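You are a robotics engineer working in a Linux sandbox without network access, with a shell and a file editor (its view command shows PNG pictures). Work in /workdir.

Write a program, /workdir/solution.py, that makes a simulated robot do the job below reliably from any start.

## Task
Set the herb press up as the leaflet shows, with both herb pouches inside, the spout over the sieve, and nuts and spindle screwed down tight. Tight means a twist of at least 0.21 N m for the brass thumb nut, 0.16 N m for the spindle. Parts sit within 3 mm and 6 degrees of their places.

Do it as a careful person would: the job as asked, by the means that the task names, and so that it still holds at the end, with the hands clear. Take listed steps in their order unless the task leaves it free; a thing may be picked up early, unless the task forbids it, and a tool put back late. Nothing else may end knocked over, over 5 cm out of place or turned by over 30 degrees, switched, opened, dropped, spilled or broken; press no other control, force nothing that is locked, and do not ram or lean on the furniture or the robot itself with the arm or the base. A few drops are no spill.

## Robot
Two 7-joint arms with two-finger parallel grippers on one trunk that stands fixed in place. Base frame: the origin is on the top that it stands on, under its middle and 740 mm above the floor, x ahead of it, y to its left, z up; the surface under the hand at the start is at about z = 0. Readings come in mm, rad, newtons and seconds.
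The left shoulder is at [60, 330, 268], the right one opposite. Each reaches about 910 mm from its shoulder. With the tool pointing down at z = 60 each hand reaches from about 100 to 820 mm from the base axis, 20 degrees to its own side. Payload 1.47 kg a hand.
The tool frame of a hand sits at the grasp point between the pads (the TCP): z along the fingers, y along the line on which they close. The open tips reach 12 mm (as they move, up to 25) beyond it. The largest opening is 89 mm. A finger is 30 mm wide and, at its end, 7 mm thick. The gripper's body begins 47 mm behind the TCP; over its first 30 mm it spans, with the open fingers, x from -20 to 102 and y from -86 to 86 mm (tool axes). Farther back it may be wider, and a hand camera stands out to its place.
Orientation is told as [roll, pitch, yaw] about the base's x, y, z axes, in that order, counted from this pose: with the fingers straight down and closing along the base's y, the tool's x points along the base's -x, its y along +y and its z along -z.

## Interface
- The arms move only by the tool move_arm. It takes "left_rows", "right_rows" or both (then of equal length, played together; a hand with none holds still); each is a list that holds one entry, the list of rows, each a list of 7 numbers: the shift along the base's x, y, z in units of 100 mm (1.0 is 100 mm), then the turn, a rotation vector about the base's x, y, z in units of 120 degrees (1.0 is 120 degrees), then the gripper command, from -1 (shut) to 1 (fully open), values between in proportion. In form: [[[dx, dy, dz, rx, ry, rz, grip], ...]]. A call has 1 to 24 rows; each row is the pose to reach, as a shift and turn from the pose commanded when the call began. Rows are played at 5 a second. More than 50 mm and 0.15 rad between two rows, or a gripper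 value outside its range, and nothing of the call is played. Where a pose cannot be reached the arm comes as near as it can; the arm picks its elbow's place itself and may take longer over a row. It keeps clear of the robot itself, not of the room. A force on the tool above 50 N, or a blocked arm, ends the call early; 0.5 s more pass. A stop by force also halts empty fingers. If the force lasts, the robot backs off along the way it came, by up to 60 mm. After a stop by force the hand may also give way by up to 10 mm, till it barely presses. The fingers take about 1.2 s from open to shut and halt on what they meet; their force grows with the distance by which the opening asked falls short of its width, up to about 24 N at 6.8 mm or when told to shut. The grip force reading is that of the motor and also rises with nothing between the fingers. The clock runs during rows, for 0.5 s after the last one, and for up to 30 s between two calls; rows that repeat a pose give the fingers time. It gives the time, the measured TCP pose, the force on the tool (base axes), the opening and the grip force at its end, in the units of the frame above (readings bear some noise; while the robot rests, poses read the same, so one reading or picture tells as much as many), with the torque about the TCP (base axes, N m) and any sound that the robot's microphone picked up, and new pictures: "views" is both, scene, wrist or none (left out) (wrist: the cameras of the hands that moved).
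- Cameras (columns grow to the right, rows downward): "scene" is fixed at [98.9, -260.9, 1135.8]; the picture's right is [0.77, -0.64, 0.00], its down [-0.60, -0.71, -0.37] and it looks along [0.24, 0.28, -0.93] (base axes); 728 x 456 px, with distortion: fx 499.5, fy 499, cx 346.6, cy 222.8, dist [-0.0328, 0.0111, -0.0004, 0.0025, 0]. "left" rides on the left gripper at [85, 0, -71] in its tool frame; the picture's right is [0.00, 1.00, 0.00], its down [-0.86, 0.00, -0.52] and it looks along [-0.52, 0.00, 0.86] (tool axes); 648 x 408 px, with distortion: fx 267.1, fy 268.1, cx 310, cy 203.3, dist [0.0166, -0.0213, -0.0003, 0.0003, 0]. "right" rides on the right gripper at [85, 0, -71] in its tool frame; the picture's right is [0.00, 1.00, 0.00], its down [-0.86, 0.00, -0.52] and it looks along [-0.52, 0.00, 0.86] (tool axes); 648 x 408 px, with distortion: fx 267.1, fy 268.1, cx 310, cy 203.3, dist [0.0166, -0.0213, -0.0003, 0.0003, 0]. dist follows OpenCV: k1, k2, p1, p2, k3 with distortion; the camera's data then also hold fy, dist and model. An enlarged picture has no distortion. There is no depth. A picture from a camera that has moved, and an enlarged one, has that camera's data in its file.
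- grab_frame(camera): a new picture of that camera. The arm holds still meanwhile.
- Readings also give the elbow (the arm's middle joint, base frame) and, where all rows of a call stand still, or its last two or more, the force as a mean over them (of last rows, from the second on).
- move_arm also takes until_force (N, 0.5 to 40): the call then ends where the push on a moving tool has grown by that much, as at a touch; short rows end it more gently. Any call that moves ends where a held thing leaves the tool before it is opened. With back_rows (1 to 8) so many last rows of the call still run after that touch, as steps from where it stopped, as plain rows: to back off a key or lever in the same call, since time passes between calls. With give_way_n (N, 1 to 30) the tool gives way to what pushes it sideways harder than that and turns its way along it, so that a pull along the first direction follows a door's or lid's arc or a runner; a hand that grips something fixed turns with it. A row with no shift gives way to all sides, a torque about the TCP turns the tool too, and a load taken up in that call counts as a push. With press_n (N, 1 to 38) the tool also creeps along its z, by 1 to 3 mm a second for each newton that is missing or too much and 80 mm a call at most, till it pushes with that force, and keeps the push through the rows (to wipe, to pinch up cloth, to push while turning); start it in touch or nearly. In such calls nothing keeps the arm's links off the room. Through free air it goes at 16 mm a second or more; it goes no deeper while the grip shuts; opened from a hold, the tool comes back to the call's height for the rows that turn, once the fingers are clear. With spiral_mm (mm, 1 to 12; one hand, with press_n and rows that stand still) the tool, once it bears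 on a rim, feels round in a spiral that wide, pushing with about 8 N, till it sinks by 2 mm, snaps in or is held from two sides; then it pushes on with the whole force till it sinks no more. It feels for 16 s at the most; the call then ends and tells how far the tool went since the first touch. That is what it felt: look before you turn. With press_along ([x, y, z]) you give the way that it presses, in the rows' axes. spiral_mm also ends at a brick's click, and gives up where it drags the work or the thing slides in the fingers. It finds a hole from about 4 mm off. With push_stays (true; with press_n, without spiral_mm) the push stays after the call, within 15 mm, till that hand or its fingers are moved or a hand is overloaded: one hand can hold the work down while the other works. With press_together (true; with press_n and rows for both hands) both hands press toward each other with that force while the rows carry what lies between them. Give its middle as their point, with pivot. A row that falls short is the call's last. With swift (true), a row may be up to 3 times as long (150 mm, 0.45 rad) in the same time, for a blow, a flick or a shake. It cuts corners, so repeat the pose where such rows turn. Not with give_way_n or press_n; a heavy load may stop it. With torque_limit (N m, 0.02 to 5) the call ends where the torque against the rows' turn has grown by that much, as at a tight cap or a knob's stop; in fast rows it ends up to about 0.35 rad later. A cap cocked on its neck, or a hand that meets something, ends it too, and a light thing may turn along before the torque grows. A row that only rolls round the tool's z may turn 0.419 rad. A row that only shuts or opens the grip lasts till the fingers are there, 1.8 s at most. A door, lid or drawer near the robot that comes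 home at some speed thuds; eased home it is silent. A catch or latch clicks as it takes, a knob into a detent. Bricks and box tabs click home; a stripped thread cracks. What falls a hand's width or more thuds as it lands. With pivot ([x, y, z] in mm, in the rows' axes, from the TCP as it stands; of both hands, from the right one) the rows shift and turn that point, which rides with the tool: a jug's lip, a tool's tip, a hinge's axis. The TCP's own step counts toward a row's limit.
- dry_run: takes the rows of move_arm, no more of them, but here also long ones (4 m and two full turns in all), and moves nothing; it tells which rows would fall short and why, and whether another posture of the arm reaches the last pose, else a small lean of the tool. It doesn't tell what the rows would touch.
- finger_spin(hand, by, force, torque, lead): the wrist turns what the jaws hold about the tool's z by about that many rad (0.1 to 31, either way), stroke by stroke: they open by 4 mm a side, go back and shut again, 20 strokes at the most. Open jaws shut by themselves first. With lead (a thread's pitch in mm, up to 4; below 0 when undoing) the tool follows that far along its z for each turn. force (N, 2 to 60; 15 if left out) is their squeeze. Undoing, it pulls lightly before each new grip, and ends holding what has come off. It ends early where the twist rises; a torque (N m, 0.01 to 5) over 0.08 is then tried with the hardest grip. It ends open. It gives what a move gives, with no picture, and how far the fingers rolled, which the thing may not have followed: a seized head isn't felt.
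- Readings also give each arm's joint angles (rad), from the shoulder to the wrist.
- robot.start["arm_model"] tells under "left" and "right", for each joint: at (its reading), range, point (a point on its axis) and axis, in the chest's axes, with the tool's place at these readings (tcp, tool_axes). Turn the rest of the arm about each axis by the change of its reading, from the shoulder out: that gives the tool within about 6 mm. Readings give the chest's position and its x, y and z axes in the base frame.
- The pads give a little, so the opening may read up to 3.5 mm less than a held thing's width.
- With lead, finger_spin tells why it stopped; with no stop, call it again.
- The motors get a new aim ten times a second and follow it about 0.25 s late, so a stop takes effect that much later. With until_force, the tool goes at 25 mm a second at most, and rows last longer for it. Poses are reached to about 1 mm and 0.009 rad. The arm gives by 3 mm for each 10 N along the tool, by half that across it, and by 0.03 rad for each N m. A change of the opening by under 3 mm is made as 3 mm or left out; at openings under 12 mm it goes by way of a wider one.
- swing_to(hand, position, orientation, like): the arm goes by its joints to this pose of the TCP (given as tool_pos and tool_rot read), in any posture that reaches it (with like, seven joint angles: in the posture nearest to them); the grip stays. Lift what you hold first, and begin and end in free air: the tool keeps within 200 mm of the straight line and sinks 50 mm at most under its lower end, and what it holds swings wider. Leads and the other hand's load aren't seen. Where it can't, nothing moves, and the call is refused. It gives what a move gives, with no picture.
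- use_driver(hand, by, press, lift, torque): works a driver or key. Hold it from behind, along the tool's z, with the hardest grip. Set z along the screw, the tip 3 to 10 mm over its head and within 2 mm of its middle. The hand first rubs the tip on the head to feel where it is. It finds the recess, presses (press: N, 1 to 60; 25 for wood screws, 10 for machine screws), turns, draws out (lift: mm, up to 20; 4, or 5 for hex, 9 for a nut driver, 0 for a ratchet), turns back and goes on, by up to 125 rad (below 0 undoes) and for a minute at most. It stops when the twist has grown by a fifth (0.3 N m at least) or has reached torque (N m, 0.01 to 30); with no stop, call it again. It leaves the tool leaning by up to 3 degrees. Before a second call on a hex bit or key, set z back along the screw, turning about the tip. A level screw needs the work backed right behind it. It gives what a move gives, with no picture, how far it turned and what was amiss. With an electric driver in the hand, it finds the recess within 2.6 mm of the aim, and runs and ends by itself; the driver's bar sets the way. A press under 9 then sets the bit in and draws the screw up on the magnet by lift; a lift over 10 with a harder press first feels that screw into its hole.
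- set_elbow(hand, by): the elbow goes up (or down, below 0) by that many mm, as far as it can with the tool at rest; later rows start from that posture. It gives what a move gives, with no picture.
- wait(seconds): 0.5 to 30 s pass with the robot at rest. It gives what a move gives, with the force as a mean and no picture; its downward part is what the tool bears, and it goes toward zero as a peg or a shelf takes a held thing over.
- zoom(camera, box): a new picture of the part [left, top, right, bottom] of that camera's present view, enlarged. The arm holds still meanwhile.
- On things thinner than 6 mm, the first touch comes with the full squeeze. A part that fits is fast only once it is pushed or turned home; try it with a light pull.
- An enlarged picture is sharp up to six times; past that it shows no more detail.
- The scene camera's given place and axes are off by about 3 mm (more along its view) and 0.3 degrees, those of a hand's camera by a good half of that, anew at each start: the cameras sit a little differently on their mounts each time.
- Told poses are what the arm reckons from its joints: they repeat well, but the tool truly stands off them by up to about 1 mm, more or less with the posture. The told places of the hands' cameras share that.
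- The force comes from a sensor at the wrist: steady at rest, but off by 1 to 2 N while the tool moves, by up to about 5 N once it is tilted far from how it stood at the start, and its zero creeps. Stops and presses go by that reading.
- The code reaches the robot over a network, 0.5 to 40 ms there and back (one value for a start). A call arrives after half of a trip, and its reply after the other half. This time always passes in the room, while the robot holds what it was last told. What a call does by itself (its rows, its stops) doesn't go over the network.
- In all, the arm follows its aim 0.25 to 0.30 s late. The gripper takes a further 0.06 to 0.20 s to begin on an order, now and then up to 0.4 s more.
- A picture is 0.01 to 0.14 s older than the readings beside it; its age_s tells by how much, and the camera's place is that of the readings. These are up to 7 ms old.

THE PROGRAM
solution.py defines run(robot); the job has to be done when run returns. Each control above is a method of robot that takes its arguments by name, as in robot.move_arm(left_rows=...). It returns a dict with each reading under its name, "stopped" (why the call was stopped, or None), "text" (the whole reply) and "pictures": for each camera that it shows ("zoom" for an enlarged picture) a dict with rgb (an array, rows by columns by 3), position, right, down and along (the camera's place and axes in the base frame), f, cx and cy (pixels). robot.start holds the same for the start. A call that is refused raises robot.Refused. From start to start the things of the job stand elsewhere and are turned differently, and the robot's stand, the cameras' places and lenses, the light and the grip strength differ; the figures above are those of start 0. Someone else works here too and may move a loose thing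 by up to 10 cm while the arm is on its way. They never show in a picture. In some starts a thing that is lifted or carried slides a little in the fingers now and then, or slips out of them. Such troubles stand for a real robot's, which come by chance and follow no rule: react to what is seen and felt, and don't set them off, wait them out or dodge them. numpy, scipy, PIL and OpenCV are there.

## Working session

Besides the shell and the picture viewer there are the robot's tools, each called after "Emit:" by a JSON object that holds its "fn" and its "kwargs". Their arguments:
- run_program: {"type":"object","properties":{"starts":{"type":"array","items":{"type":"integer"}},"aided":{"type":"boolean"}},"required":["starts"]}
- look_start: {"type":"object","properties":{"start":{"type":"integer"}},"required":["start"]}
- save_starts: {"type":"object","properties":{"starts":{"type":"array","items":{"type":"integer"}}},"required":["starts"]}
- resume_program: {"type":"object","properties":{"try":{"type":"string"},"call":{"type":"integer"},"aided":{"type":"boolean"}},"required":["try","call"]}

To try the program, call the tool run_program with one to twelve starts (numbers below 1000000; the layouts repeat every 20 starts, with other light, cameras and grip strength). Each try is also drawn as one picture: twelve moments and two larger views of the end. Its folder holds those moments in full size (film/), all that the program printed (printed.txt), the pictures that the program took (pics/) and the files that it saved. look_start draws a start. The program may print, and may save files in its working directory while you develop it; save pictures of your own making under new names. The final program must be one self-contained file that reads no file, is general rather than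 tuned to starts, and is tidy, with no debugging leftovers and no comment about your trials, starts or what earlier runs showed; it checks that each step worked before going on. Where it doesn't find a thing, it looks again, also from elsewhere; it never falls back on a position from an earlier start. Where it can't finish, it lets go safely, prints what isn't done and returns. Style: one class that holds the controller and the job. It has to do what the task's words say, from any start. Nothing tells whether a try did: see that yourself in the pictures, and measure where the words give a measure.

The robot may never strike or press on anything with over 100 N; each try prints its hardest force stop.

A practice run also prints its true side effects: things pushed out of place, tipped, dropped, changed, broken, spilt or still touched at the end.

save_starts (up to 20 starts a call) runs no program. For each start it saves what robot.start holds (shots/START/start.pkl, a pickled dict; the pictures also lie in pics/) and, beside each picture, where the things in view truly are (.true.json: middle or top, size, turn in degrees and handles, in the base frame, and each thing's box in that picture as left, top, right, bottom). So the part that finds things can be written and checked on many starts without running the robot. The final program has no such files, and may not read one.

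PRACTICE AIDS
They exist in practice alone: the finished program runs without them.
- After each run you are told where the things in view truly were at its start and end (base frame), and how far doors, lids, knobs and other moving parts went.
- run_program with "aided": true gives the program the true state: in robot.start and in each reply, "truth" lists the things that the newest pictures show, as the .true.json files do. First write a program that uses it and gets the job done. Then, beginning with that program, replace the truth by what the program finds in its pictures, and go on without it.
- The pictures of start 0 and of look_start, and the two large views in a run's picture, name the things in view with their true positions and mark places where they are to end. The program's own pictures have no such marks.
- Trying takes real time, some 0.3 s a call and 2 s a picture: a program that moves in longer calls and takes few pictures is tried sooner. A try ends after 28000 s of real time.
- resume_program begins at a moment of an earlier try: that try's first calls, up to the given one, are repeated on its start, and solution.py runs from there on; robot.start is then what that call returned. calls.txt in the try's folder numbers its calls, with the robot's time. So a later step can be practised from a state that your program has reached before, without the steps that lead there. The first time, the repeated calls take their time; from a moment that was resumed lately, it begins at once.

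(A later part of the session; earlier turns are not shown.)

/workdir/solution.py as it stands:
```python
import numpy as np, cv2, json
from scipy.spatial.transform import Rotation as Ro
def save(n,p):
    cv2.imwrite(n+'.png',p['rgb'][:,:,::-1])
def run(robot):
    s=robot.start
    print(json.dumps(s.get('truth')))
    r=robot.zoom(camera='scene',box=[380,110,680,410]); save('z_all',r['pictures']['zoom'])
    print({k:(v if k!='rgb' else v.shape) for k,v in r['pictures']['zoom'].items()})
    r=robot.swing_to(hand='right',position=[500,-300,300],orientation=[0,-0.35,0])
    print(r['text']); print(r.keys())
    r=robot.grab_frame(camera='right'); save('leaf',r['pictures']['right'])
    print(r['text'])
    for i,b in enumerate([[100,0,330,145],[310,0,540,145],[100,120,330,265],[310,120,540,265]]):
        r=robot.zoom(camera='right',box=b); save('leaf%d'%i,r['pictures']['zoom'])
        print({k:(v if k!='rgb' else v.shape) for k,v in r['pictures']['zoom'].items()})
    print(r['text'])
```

Emit:
{"fn": "run_program", "kwargs": {"starts": [5], "aided": true}}

```text
start 5: the program ran to its end; ended at 2 s after 7 calls; force stops 0; side effects: none; picture: runs/002_start5/film.png
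truly, at the start (base frame, mm): white beaker middle [198.0, 30.0, 18.0], turned -123.0 degrees; red sieve middle [263.0, 135.0, 11.0], turned 97.0 degrees; drip pan middle [572.0, 8.0, 12.0], turned 104.0 degrees; drain disc middle [522.0, 325.0, 5.0], turned -146.0 degrees; perforated sleeve middle [388.0, 122.0, 31.0], turned 178.0 degrees; herb pouch middle [493.0, 176.0, 10.0], turned 106.0 degrees; herb pouch middle [196.0, 306.0, 10.0], turned 155.0 degrees; white plunger middle [187.0, -108.0, 18.0], turned -51.0 degrees; green crossbar middle [256.0, -296.0, 8.0], turned 5.0 degrees; brass thumb nut middle [486.0, -245.0, 38.0], turned 90.0 degrees; brass thumb nut middle [486.0, -295.0, 38.0], turned 90.0 degrees; spindle middle [385.0, -376.0, 23.0], turned -2.0 degrees; press frame middle [369.0, -60.0, 95.0], turned -90.0 degrees; press leaflet middle [637.0, -294.0, 133.0], turned -90.0 degrees
truly, at the end (base frame, mm): white beaker middle [198.0, 30.0, 18.0], turned -123.0 degrees; red sieve middle [263.0, 135.0, 11.0], turned 97.0 degrees; drip pan middle [572.0, 8.0, 12.0], turned 104.0 degrees; drain disc middle [522.0, 325.0, 5.0], turned -146.0 degrees; perforated sleeve middle [388.0, 122.0, 31.0], turned 178.0 degrees; herb pouch middle [493.0, 176.0, 10.0], turned 106.0 degrees; herb pouch middle [196.0, 306.0, 10.0], turned 155.0 degrees; white plunger middle [187.0, -108.0, 18.0], turned -51.0 degrees; green crossbar middle [256.0, -296.0, 8.0], turned 5.0 degrees; brass thumb nut middle [486.0, -245.0, 38.0], turned 90.0 degrees; brass thumb nut middle [486.0, -295.0, 38.0], turned 90.0 degrees; spindle middle [385.0, -376.0, 23.0], turned -2.0 degrees; press leaflet middle [637.0, -294.0, 133.0], turned -90.0 degrees; press frame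 middle [369.0, -60.0, 95.0], turned -90.0 degrees
"yaw": -90.0, "tilt": 0, "foot_top_z": [0.0, 265.0]}]
{'position': array([  81.7, -813.1,  699.6]), 'right': array([ 0.9033, -0.4289,  0.    ]), 'down': array([-0.2517, -0.5301, -0.8097]), 'along': array([ 0.3473,  0.7314, -0.5868]), 'f': 811.7, 'cx': 149.6, 'cy': 170.0, 'age_s': 0.047, 'rgb': (453, 728, 3)}
t: 1.9
left_tool_pos: [370.9, 277.4, 331.9]
left_tool_rot: [0.0, 0.0, 0.002]
left_ft_force: [-0.1, 0.0, 0.2]
left_moment: [-0.01, -0.01, 0.0]
left_grip_width: 88.8
left_finger_force: 0.1
left_joint angles: [0.531, -0.583, -0.264, 2.25, -0.145, 1.459, -2.815]
left_elbow: [-36.0, 402.1, 541.0]
right_tool_pos: [499.5, -299.8, 299.5]
right_tool_rot: [-0.002, -0.345, -0.002]
right_ft_force: [0.6, 0.2, 0.2]
right_moment: [-0.03, 0.11, -0.02]
right_grip_width: 88.8
right_finger_force: 0.1
right_joint angles: [0.915, -0.522, -0.707, 2.306, -0.508, 0.949, -2.681]
right_elbow: [18.9, -439.0, 542.0]
chest position: [0.1, 0.0, 268.0]
chest axes: [[1.0, -0.0001, 0.0], [0.0001, 1.0, 0.0], [0.0, 0.0, 1.0]]
dict_keys(['stopped', 'text', 't', 'left_tool_pos', 'left_tool_rot', 'left_ft_force', 'left_moment', 'left_grip_width', 'left_finger_force', 'left_joint angles', 'left_elbow', 'right_tool_pos', 'right_tool_rot', 'right_ft_force', 'right_moment', 'right_grip_width', 'right_finger_force', 'right_joint angles', 'right_elbow', 'chest position', 'chest axes', 'truth', 'pictures'])
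taken
{'position': array([ 395.9, -299.5,  336.6]), 'right': array([ 0.0032,  1.    , -0.0024]), 'down': array([ 6.290e-01, -2.000e-04,  7.774e-01]), 'along': array([ 0.7774, -0.0041, -0.629 ]), 'f': 744.4, 'cx': 592.2, 'cy': 571.3, 'age_s': 0.048, 'rgb': (411, 648, 3)}
{'position': array([ 396. , -299.5,  336.6]), 'right': array([ 0.0034,  1.    , -0.0025]), 'down': array([ 6.290e-01, -2.000e-04,  7.774e-01]), 'along': array([ 0.7774, -0.0043, -0.629 ]), 'f': 741.1, 'cx': -0.1, 'cy': 570.8, 'age_s': 0.031, 'rgb': (411, 648, 3)}
{'position': array([ 396. , -299.4,  336.6]), 'right': array([ 0.0035,  1.    , -0.0026]), 'down': array([ 6.290e-01, -2.000e-04,  7.774e-01]), 'along': array([ 0.7774, -0.0044, -0.629 ]), 'f': 753.0, 'cx': 591.5, 'cy': 235.4, 'age_s': 0.038, 'rgb': (411, 648, 3)}
{'position': array([ 396. , -299.4,  336.7]), 'right': array([ 0.0036,  1.    , -0.0026]), 'down': array([ 6.289e-01, -3.000e-04,  7.774e-01]), 'along': array([ 0.7774, -0.0045, -0.6289]), 'f': 752.6, 'cx': -0.1, 'cy': 235.5, 'age_s': 0.054, 'rgb': (411, 648, 3)}
2.82 times; it has an f, cx and cy of its own
```

```bash
cd /workdir; ls -R runs/002_start5; cat runs/002_start5/calls.txt; cd runs/002_start5; python3 -c "
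import cv2,numpy as np,glob
f=lambda n:cv2.imread(glob.glob('**/'+n,recursive=True)[0])
cv2.imwrite('/workdir/dev/a.png',np.vstack([np.hstack([f('leaf0.png'),f('leaf1.png')]),np.hstack([f('leaf2.png'),f('leaf3.png')])]))"
```

```text
runs/002_start5:
calls.txt
film
film.png
leaf.png
leaf0.png
leaf1.png
leaf2.png
leaf3.png
pics
printed.txt
solution.py
z_all.png

runs/002_start5/film:
00_0s.png
01_0s.png
02_0s.png
03_0s.png
04_0s.png
05_0s.png
06_2s.png
07_2s.png
08_2s.png
09_2s.png
10_2s.png
11_2s.png

runs/002_start5/pics:
000_left.json
000_left.png
000_right.json
000_right.png
000_scene.json
000_scene.png
001_zoom.json
001_zoom.png
003_right.json
003_right.png
004_zoom.json
004_zoom.png
005_zoom.json
005_zoom.png
006_zoom.json
006_zoom.png
007_zoom.json
007_zoom.png
1 0.1 s zoom
2 1.9 s swing_to
3 1.9 s grab_frame
4 1.9 s zoom
5 2.0 s zoom
6 2.0 s zoom
7 2.1 s zoom
```

View /workdir/dev/a.png

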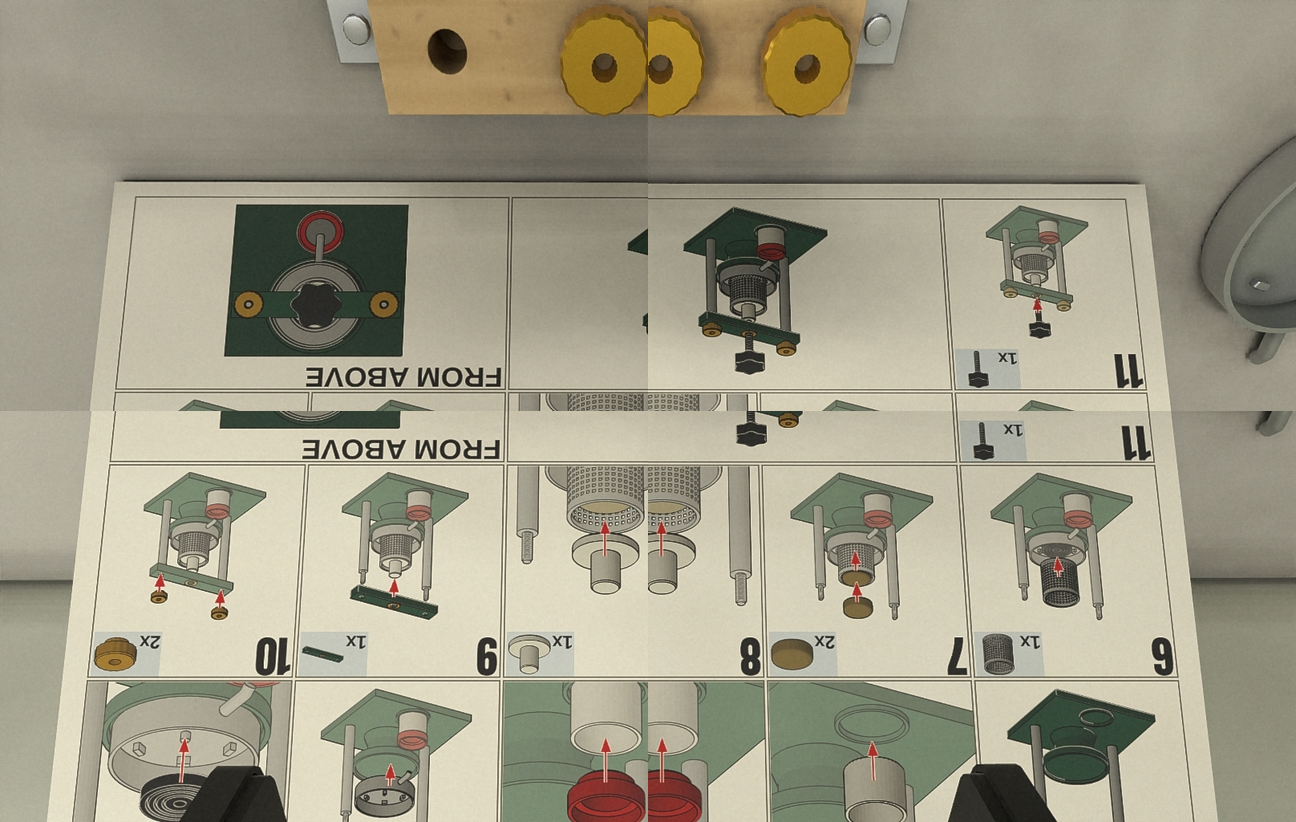

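View /workdir/runs/002_start5/film.png

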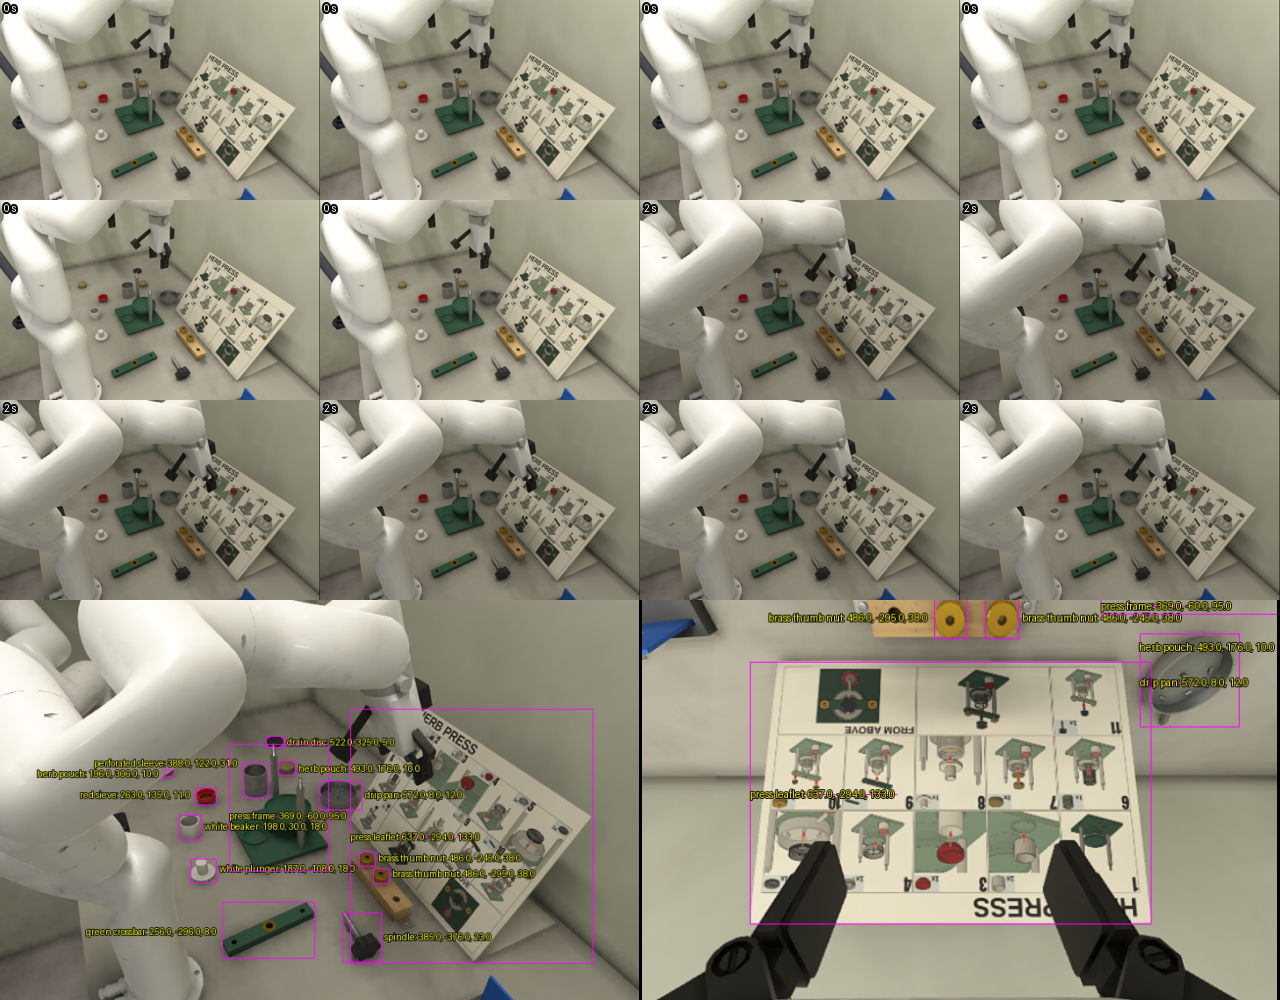

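```bash
cd /workdir; cat > dev/base0.py <<'E'
import numpy as np, cv2, json, pickle
from scipy.spatial.transform import Rotation as Ro
R0=np.diag([-1.,1,-1])
def rot(rpy): return Ro.from_euler('xyz',rpy).as_matrix()@R0
def rpy(R): return Ro.from_matrix(R@R0).as_euler('xyz').tolist()
def save(n,p):
    pickle.dump(p,open(n+'.pkl','wb'))
    cv2.imwrite(n+'.png',p['rgb'][:,:,::-1])
def proj(p,X):
    X=np.asarray(X,float)-p['position']
    z=X@p['along']; return np.stack([p['f']*(X@p['right'])/z+p['cx'],p.get('fy',p['f'])*(X@p['down'])/z+p['cy']],-1)
CAM=np.array([85,0,-71.]); CA=np.array([-0.5169,0,0.856])
def look_pose(target,dist,pitch,yaw):
    R=rot([0,pitch,yaw]); c=np.array(target)-dist*(R@CA)
    return (c-R@CAM).tolist(),[0,pitch,yaw]
E
cat dev/base0.py - > solution.py <<'E'
def zoom_at(robot,h,p,X,rad,name):
    u=proj(p,X); d=(np.array(X)-p['position'])@p['along']; k=max(rad*p['f']/d,34)
    b=[u[0]-k*1.588,u[1]-k,u[0]+k*1.588,u[1]+k]
    b=[max(0,b[0]),max(0,b[1]),min(648,b[2]),min(408,b[3])]
    r=robot.zoom(camera=h,box=[int(x) for x in b]); save(name,r['pictures']['zoom'])
def run(robot):
    s=robot.start
    T={t['name']+str(int(t['centre'][0]))+str(int(t['centre'][1])):t for t in s['truth']}
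    r=robot.swing_to(hand='right',position=[500,-300,340],orientation=[0,-0.55,0])
    r=robot.grab_frame(camera='right'); save('leaf',r['pictures']['right'])
    for i,b in enumerate([[190,95,330,190],[300,95,440,190],[90,95,230,190],[380,95,520,190],[90,165,230,260],[190,165,330,260],[300,165,440,260],[380,165,520,260],[120,10,260,105],[300,10,440,105]]):
        r=robot.zoom(camera='right',box=b); save('leaf%d'%i,r['pictures']['zoom'])
    robot.swing_to(hand='right',position=[330,-330,340],orientation=[0,0,0])
    def views(h,X,rad,name,vs):
        for j,(dist,pitch,yaw) in enumerate(vs):
            pos,o=look_pose(X,dist,pitch,yaw)
            try: r=robot.swing_to(hand=h,position=pos,orientation=o)
            except robot.Refused as e: print(name,j,e); continue
            robot.wait(seconds=0.5)
            p=robot.grab_frame(camera=h)['pictures'][h]
            zoom_at(robot,h,p,X,rad,'%s_%d'%(name,j))
    for k,t in T.items():
        n=t['name']; c=t['centre']
        if n in('press leaflet','press frame'): continue
        h='left' if c[1]>-60 else 'right'
        views(h,c,max(t['size'])*0.62,k.replace(' ','_'),[(350,0.543,0),(420,0,0)])
        robot.swing_to(hand=h,position=[330,330 if h=='left' else -330,340],orientation=[0,0,0])
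    views('right',[369,-60,60],120,'frame',[(400,0.543,0),(480,0,0),(500,0,0.8)])
E
```

```text
(no output)
```

Emit:
{"fn": "run_program", "kwargs": {"starts": [5], "aided": true}}

```text
start 5: the program ran to its end; ended at 102 s after 124 calls; force stops 0; side effects: pressed on wallx+ with the arm or base; picture: runs/003_start5/film.png
truly, at the start (base frame, mm): white beaker middle [198.0, 30.0, 18.0], turned -123.0 degrees; red sieve middle [263.0, 135.0, 11.0], turned 97.0 degrees; drip pan middle [572.0, 8.0, 12.0], turned 104.0 degrees; drain disc middle [522.0, 325.0, 5.0], turned -146.0 degrees; perforated sleeve middle [388.0, 122.0, 31.0], turned 178.0 degrees; herb pouch middle [493.0, 176.0, 10.0], turned 106.0 degrees; herb pouch middle [196.0, 306.0, 10.0], turned 155.0 degrees; white plunger middle [187.0, -108.0, 18.0], turned -51.0 degrees; green crossbar middle [256.0, -296.0, 8.0], turned 5.0 degrees; brass thumb nut middle [486.0, -245.0, 38.0], turned 90.0 degrees; brass thumb nut middle [486.0, -295.0, 38.0], turned 90.0 degrees; spindle middle [385.0, -376.0, 23.0], turned -2.0 degrees; press frame middle [369.0, -60.0, 95.0], turned -90.0 degrees; press leaflet middle [637.0, -294.0, 133.0], turned -90.0 degrees
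truly, at the end (base frame, mm): white beaker middle [198.0, 30.0, 18.0], turned -123.0 degrees; red sieve middle [263.0, 135.0, 11.0], turned 97.0 degrees; drip pan middle [572.0, 8.0, 12.0], turned 104.0 degrees; drain disc middle [522.0, 325.0, 5.0], turned -146.0 degrees; perforated sleeve middle [388.0, 122.0, 31.0], turned 178.0 degrees; herb pouch middle [493.0, 176.0, 10.0], turned 106.0 degrees; herb pouch middle [196.0, 306.0, 10.0], turned 155.0 degrees; white plunger middle [187.0, -108.0, 18.0], turned -51.0 degrees; green crossbar middle [256.0, -296.0, 8.0], turned 5.0 degrees; brass thumb nut middle [486.0, -245.0, 38.0], turned 90.0 degrees; brass thumb nut middle [486.0, -295.0, 38.0], turned 90.0 degrees; spindle middle [385.0, -376.0, 23.0], turned -2.0 degrees; press frame middle [369.0, -60.0, 95.0], turned -90.0 degrees
drip_pan5728 0 it found no way there; nothing moved
herb_pouch196306 1 it found no way there; nothing moved
green_crossbar256-296 1 it found no way there; nothing moved
```

```bash
cd /workdir; cat > dev/mont.py <<'E'
import sys,cv2,numpy as np,glob,os
# usage: mont.py out cols width [r] files...
out,cols,w=sys.argv[1],int(sys.argv[2]),int(sys.argv[3]); fs=sys.argv[4:]
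r=fs[0]=='r'
if r: fs=fs[1:]
ims=[]
for f in fs:
    im=cv2.imread(f)
    if r: im=im[::-1,::-1].copy()
    im=cv2.resize(im,(w,int(im.shape[0]*w/im.shape[1])),interpolation=cv2.INTER_AREA if w<im.shape[1] else cv2.INTER_CUBIC)
    cv2.putText(im,'/'.join(f.split('/')[-2:])[:-4],(3,12),0,0.42,(0,255,255),1); ims.append(im)
h=max(i.shape[0] for i in ims)
ims=[np.pad(i,((0,h-i.shape[0]),(0,0),(0,0))) for i in ims]
while len(ims)%cols: ims.append(ims[0]*0)
cv2.imwrite(out,np.vstack([np.hstack(ims[i:i+cols]) for i in range(0,len(ims),cols)]))
E
R=runs/003_start5; ls $R/*.png; python3 dev/mont.py dev/a.png 3 600 r $R/leaf[0-8].png; python3 dev/mont.py dev/b.png 3 600 $R/{white_b,red,drip,drain,perf}*.png;python3 dev/mont.py dev/c.png 3 600 $R/{herb_pouch4,white_p,green,brass_thumb_nut486-24,spindle}*.png; python3 dev/mont.py dev/d.png 2 800 $R/frame*.png $R/leaf9.png
```

```text
runs/003_start5/brass_thumb_nut486-245_0.png
runs/003_start5/brass_thumb_nut486-245_1.png
runs/003_start5/brass_thumb_nut486-295_0.png
runs/003_start5/brass_thumb_nut486-295_1.png
runs/003_start5/drain_disc522325_0.png
runs/003_start5/drain_disc522325_1.png
runs/003_start5/drip_pan5728_1.png
runs/003_start5/film.png
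runs/003_start5/frame_0.png
runs/003_start5/frame_1.png
runs/003_start5/frame_2.png
runs/003_start5/green_crossbar256-296_0.png
runs/003_start5/herb_pouch196306_0.png
runs/003_start5/herb_pouch493176_0.png
runs/003_start5/herb_pouch493176_1.png
runs/003_start5/leaf.png
runs/003_start5/leaf0.png
runs/003_start5/leaf1.png
runs/003_start5/leaf2.png
runs/003_start5/leaf3.png
runs/003_start5/leaf4.png
runs/003_start5/leaf5.png
runs/003_start5/leaf6.png
runs/003_start5/leaf7.png
runs/003_start5/leaf8.png
runs/003_start5/leaf9.png
runs/003_start5/perforated_sleeve388122_0.png
runs/003_start5/perforated_sleeve388122_1.png
runs/003_start5/red_sieve263135_0.png
runs/003_start5/red_sieve263135_1.png
runs/003_start5/spindle385-376_0.png
runs/003_start5/spindle385-376_1.png
runs/003_start5/white_beaker19830_0.png
runs/003_start5/white_beaker19830_1.png
runs/003_start5/white_plunger187-108_0.png
runs/003_start5/white_plunger187-108_1.png
```

View /workdir/dev/a.png

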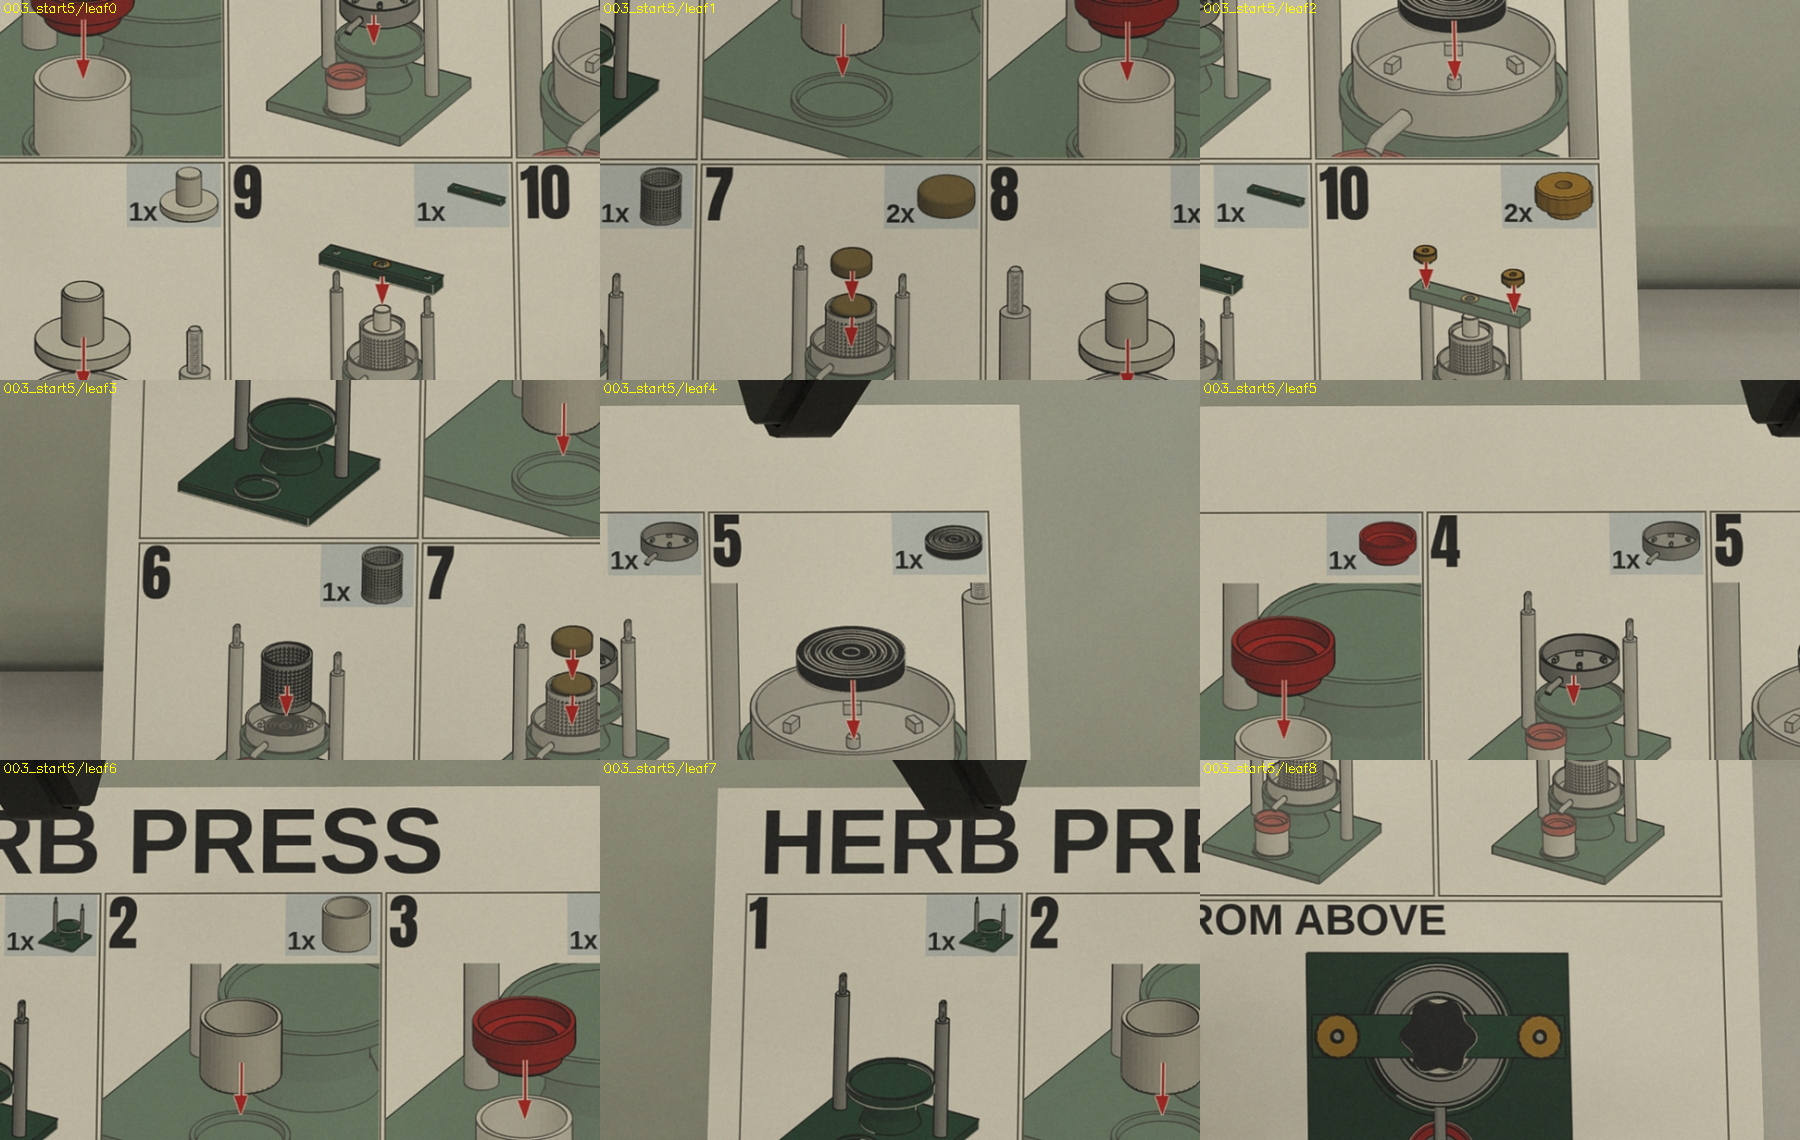

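View /workdir/dev/b.png

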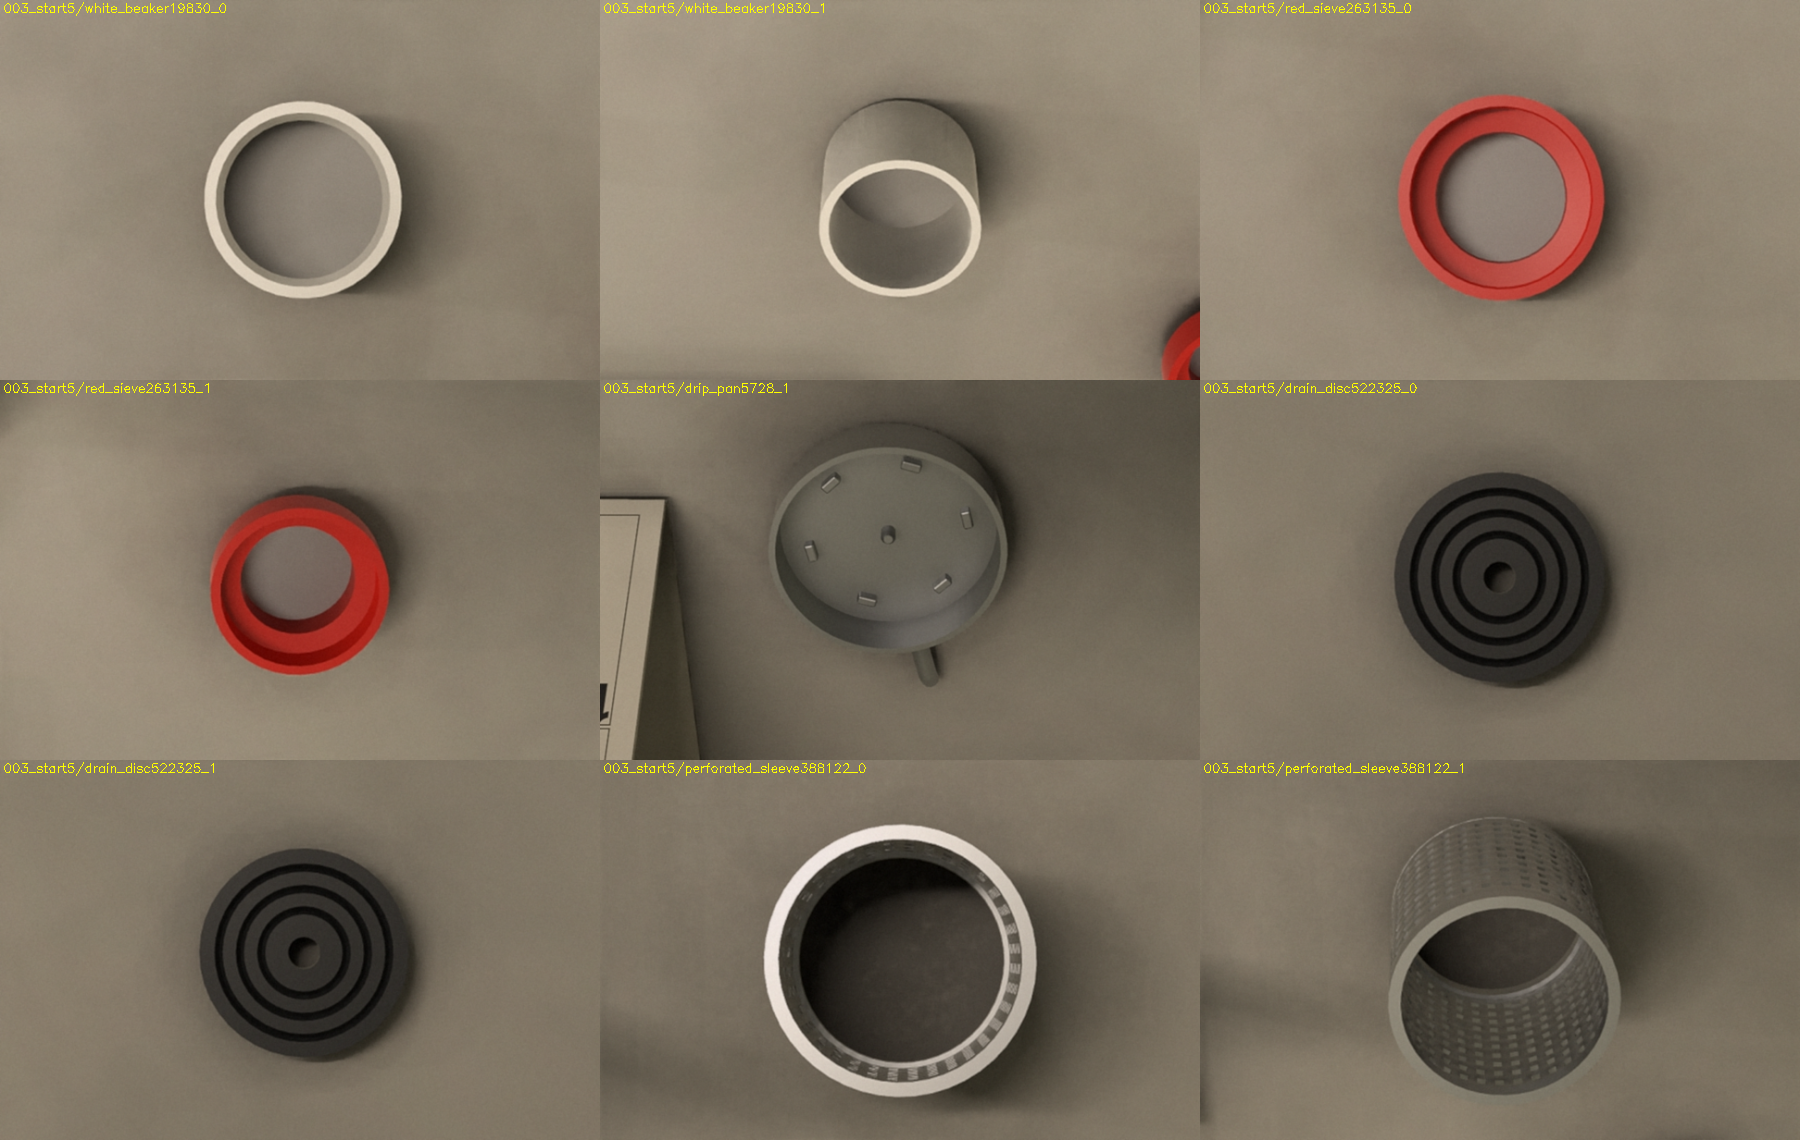

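View /workdir/dev/c.png

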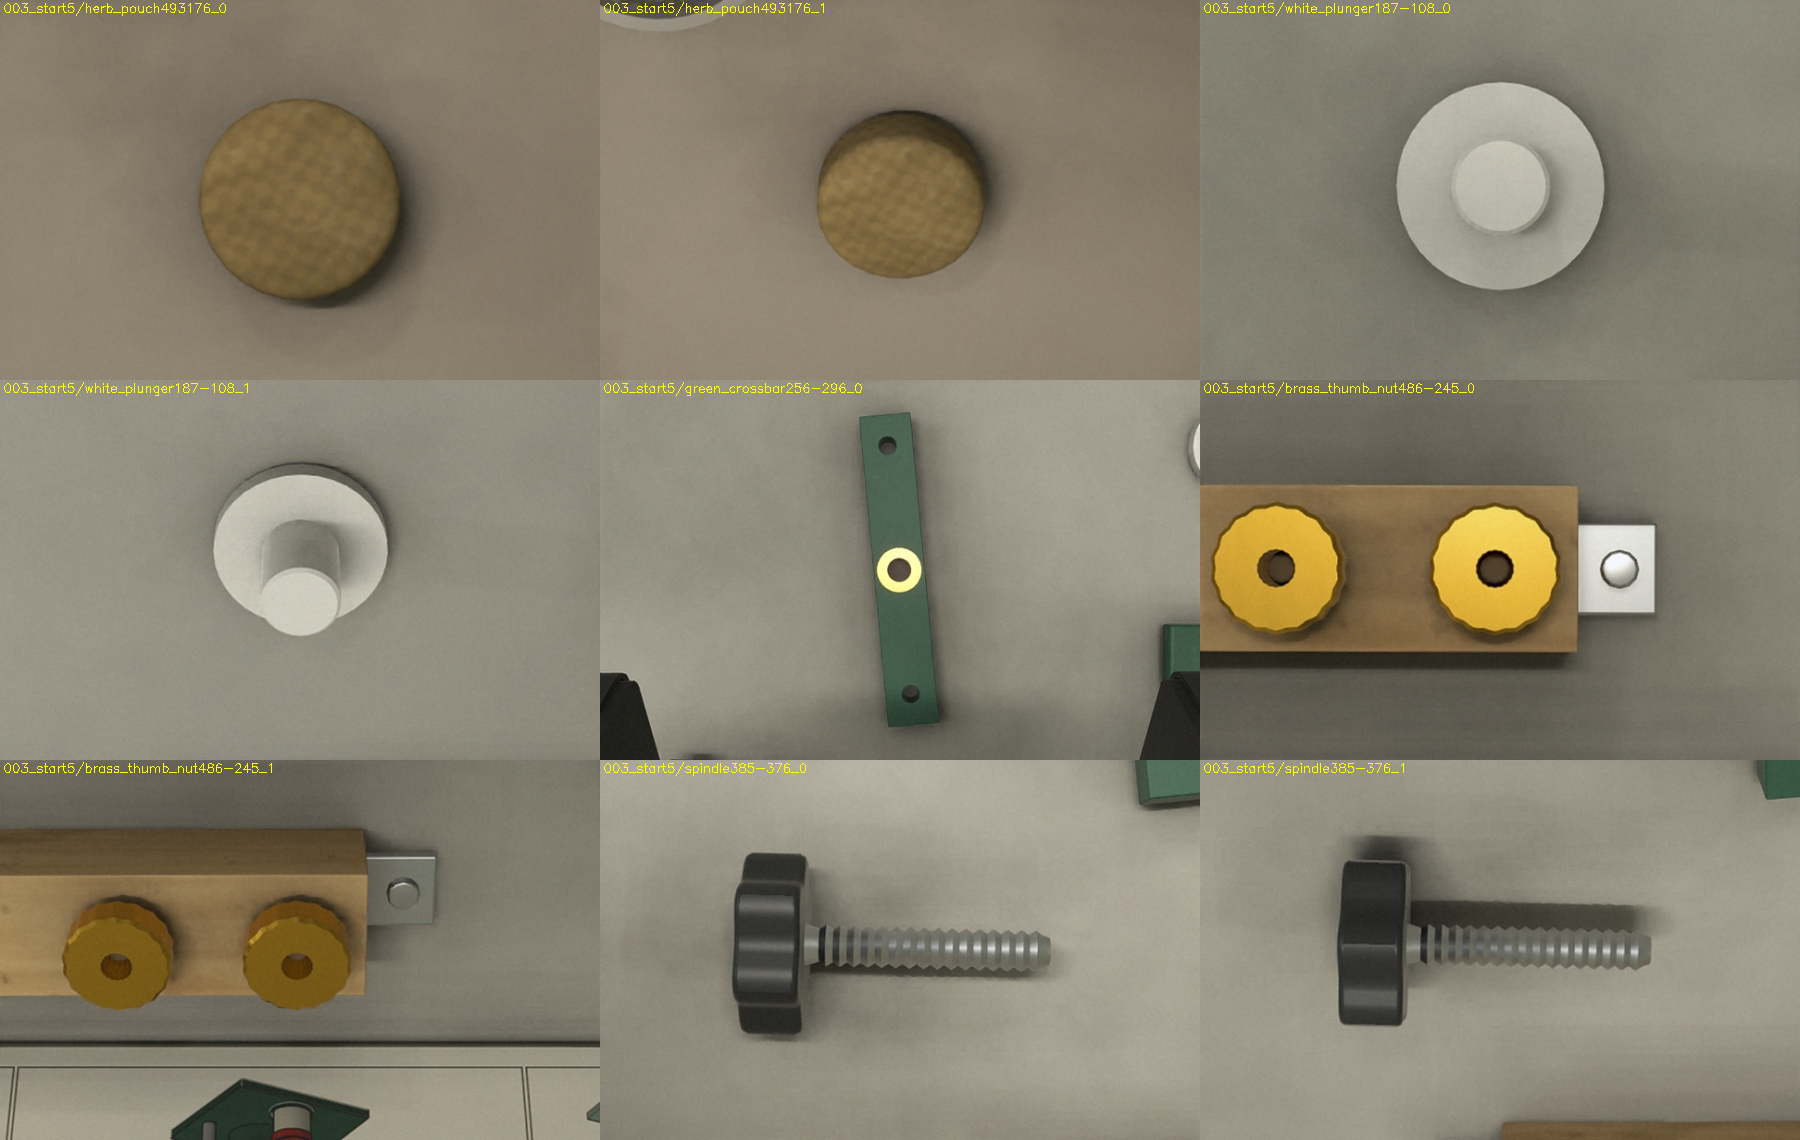

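View /workdir/dev/d.png

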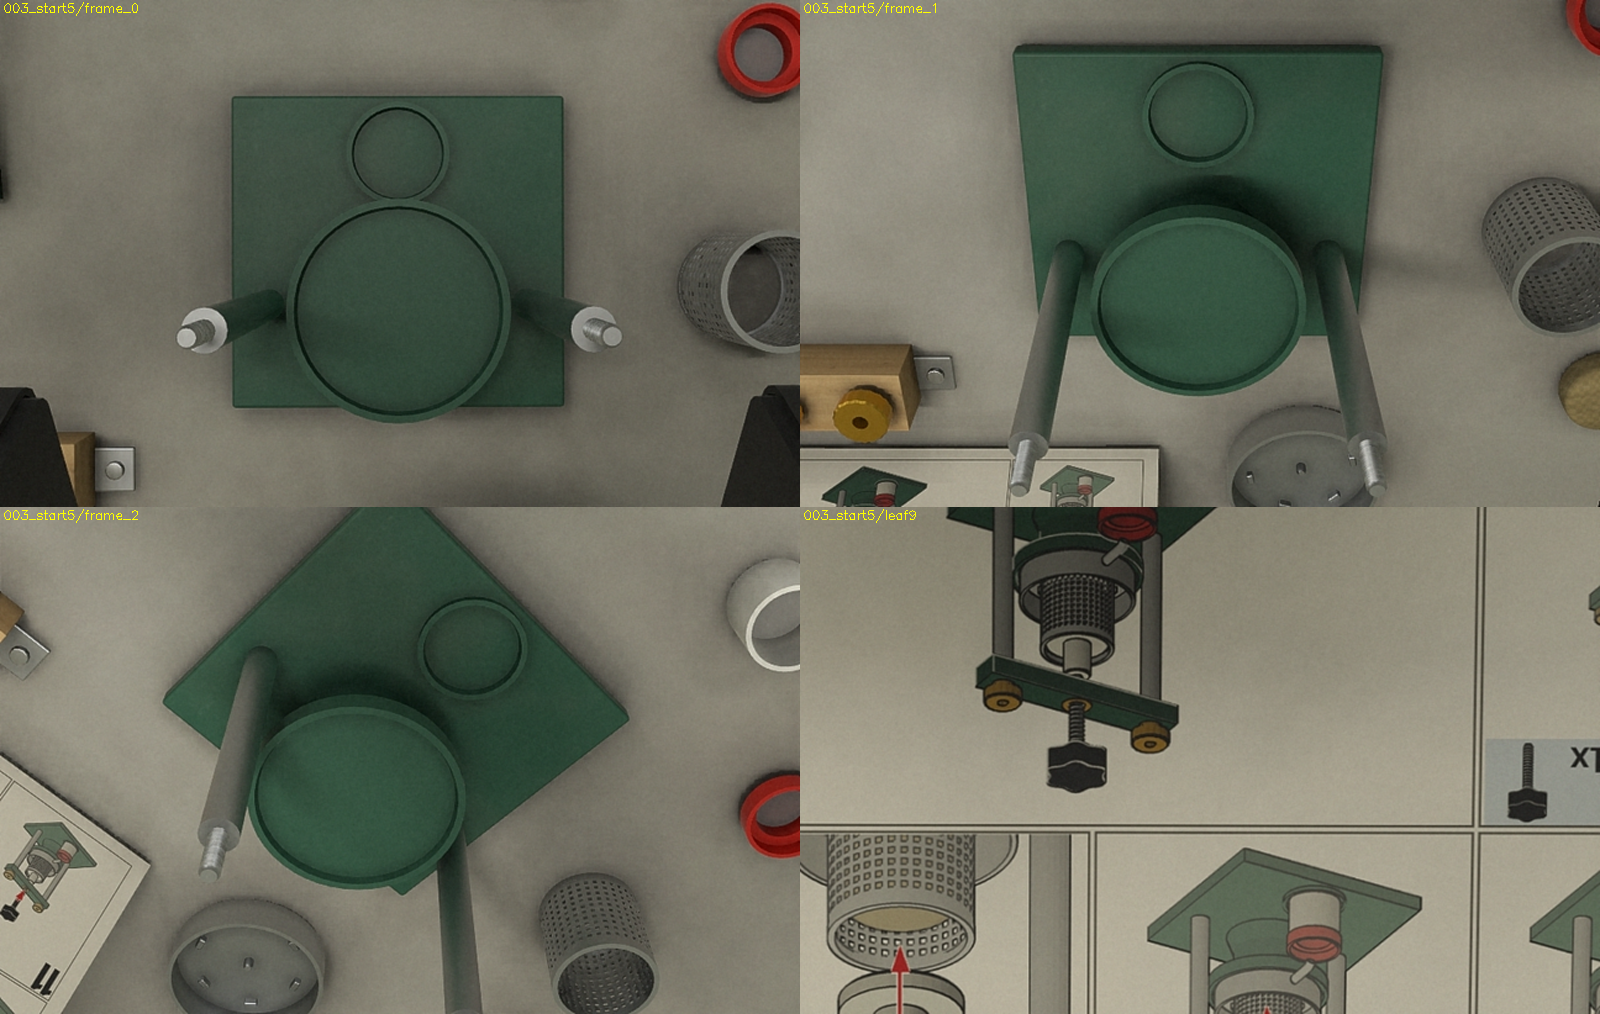

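```bash
cd /workdir; cat > dev/room.py <<'E'
import pickle,numpy as np,cv2,json
def ray(p,u,v):
    K=np.array([[p['f'],0,p['cx']],[0,p.get('fy',p['f']),p['cy']],[0,0,1]])
    x,y=cv2.undistortPoints(np.array([[[u,v]]],float),K,np.array(p.get('dist',np.zeros(5)),float))[0,0]
    return p['along']+x*p['right']+y*p['down']
def hit(p,u,v,z=0):
    d=ray(p,u,v); return p['position']+d*(z-p['position'][2])/d[2]
if __name__=='__main__':
  for i,pts in {0:[(344,35),(700,345),(200,160),(147,262)],2:[(344,16),(700,330),(150,150)],5:[(358,117),(700,340),(150,140)],7:[(336,72),(700,330)],16:[(85,110),(62,310),(700,85)],18:[(347,112),(700,400)],19:[(388,154),(700,400)],15:[(108,437),(118,160),(700,65)],13:[(88,188)],9:[(322,165),(135,238)],3:[(52,240),(420,20)]}.items():
    s=pickle.load(open(f'shots/{i}/start.pkl','rb')); p=s['pictures']['scene']
    fr=[t for t in json.load(open(f'shots/{i}/pics/000_scene.true.json'))['things'] if t['name']=='press frame'][0]['centre']
    print(i,fr,[np.round(hit(p,*q)[:2]).tolist() for q in pts],[np.round(hit(p,*q)[:2]-fr[:2]).tolist() for q in pts])
E
python3 dev/room.py
cat dev/base0.py - > solution.py <<'E'
def zs(robot,p,X,rad,name,h='scene'):
    u=proj(p,X); d=(np.array(X)-p['position'])@p['along']; k=rad*p['f']/d
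    b=[u[0]-k*1.596,u[1]-k,u[0]+k*1.596,u[1]+k]
    b=[max(0,b[0]),max(0,b[1]),min(728,b[2]),min(456,b[3])]
    r=robot.zoom(camera=h,box=[int(x) for x in b]); save(name,r['pictures']['zoom'])
def run(robot):
    s=robot.start; p=s['pictures']['scene']
    T={t['name']:t for t in s['truth']}
    zs(robot,p,[336,-110,100],110,'frame')
    for n in ['drip pan','red sieve','white plunger','brass thumb nut','spindle','green crossbar']:
        zs(robot,p,T[n]['centre'],60,n.replace(' ','_'))
    print(robot.dry_run(right_rows=[[[0,-1,0,0,0,0,1],[0,-1,0,0,0,0.9,1],[6,-1,0,0,0,0.9,1]]]))
    q=np.array([300,-500,150.])
    r=robot.swing_to(hand='right',position=q.tolist(),orientation=[0,0,0]); print(r['right_joint angles'])
    zs(robot,p,q+[-20,0,90],130,'g0')
    r=robot.move_arm(right_rows=[[[0,0,0,0,0,-0.1*k,1] for k in range(1,8)]+[[0,0,0,0,0,-0.75,1]]]); print(r['text'],r['right_joint angles'])
    zs(robot,p,q+[0,0,90],130,'g1')
    for g in (1,0,-1):
        r=robot.move_arm(right_rows=[[[0,0,0,0,0,0,g]]]);zs(robot,p,q+[0,0,25],65,'g1_%d'%g)
        save('w%d'%g,robot.grab_frame(camera='right')['pictures']['right'])
    r=robot.move_arm(right_rows=[[[0,0,-0.4,0,0,0,1],[0,0,-0.8,0,0,0,1],[0,0,-1.15,0,0,0,1]]])
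    for g in (1,0.75,0.5,0.25,0,-0.25,-0.5,-0.75,-1):
        r=robot.move_arm(right_rows=[[[0,0,0,0,0,0,g]]])
        r=robot.move_arm(right_rows=[[[0,0,-0.02*k,0,0,0,g] for k in range(1,16)]],until_force=3)
        print(g,r['t'],r['stopped'],r['right_grip_width'],r['right_finger_force'],r['right_tool_pos'],r['right_ft_force'],r['right_joint angles'])
        if g==1: print(r['text'])
        z=r['right_tool_pos'][2]
        r=robot.move_arm(right_rows=[[[0,0,0.1,0,0,0,g]]]); print('   ',r['right_tool_pos'])
E
```

```text
0 [369.0, -60.0, 95.0] [[757.0, 539.0], [808.0, -652.0], [209.0, 463.0], [-43.0, 314.0]] [[388.0, 599.0], [439.0, -592.0], [-160.0, 523.0], [-412.0, 374.0]]
2 [369.0, -60.0, 95.0] [[735.0, 549.0], [836.0, -730.0], [39.0, 505.0]] [[366.0, 609.0], [467.0, -670.0], [-330.0, 565.0]]
5 [369.0, -60.0, 95.0] [[759.0, 534.0], [892.0, -507.0], [167.0, 653.0]] [[390.0, 594.0], [523.0, -447.0], [-202.0, 713.0]]
7 [369.0, -60.0, 95.0] [[730.0, 511.0], [859.0, -532.0]] [[361.0, 571.0], [490.0, -472.0]]
16 [369.0, -60.0, 95.0] [[753.0, 552.0], [278.0, 549.0], [701.0, -867.0]] [[384.0, 612.0], [-91.0, 609.0], [332.0, -807.0]]
18 [369.0, -60.0, 95.0] [[738.0, 524.0], [784.0, -598.0]] [[369.0, 584.0], [415.0, -538.0]]
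19 [319.0, -110.0, 95.0] [[710.0, 521.0], [696.0, -577.0]] [[391.0, 631.0], [377.0, -467.0]]
15 [319.0, -110.0, 95.0] [[-99.0, 495.0], [575.0, 478.0], [687.0, -1089.0]] [[-418.0, 605.0], [256.0, 588.0], [368.0, -979.0]]
13 [318.0, 40.0, 95.0] [[711.0, 652.0]] [[393.0, 612.0]]
9 [269.0, -10.0, 95.0] [[635.0, 588.0], [-160.0, 573.0]] [[366.0, 598.0], [-429.0, 583.0]]
3 [369.0, 240.0, 95.0] [[-53.0, 847.0], [884.0, 264.0]] [[-422.0, 607.0], [515.0, 24.0]]
```

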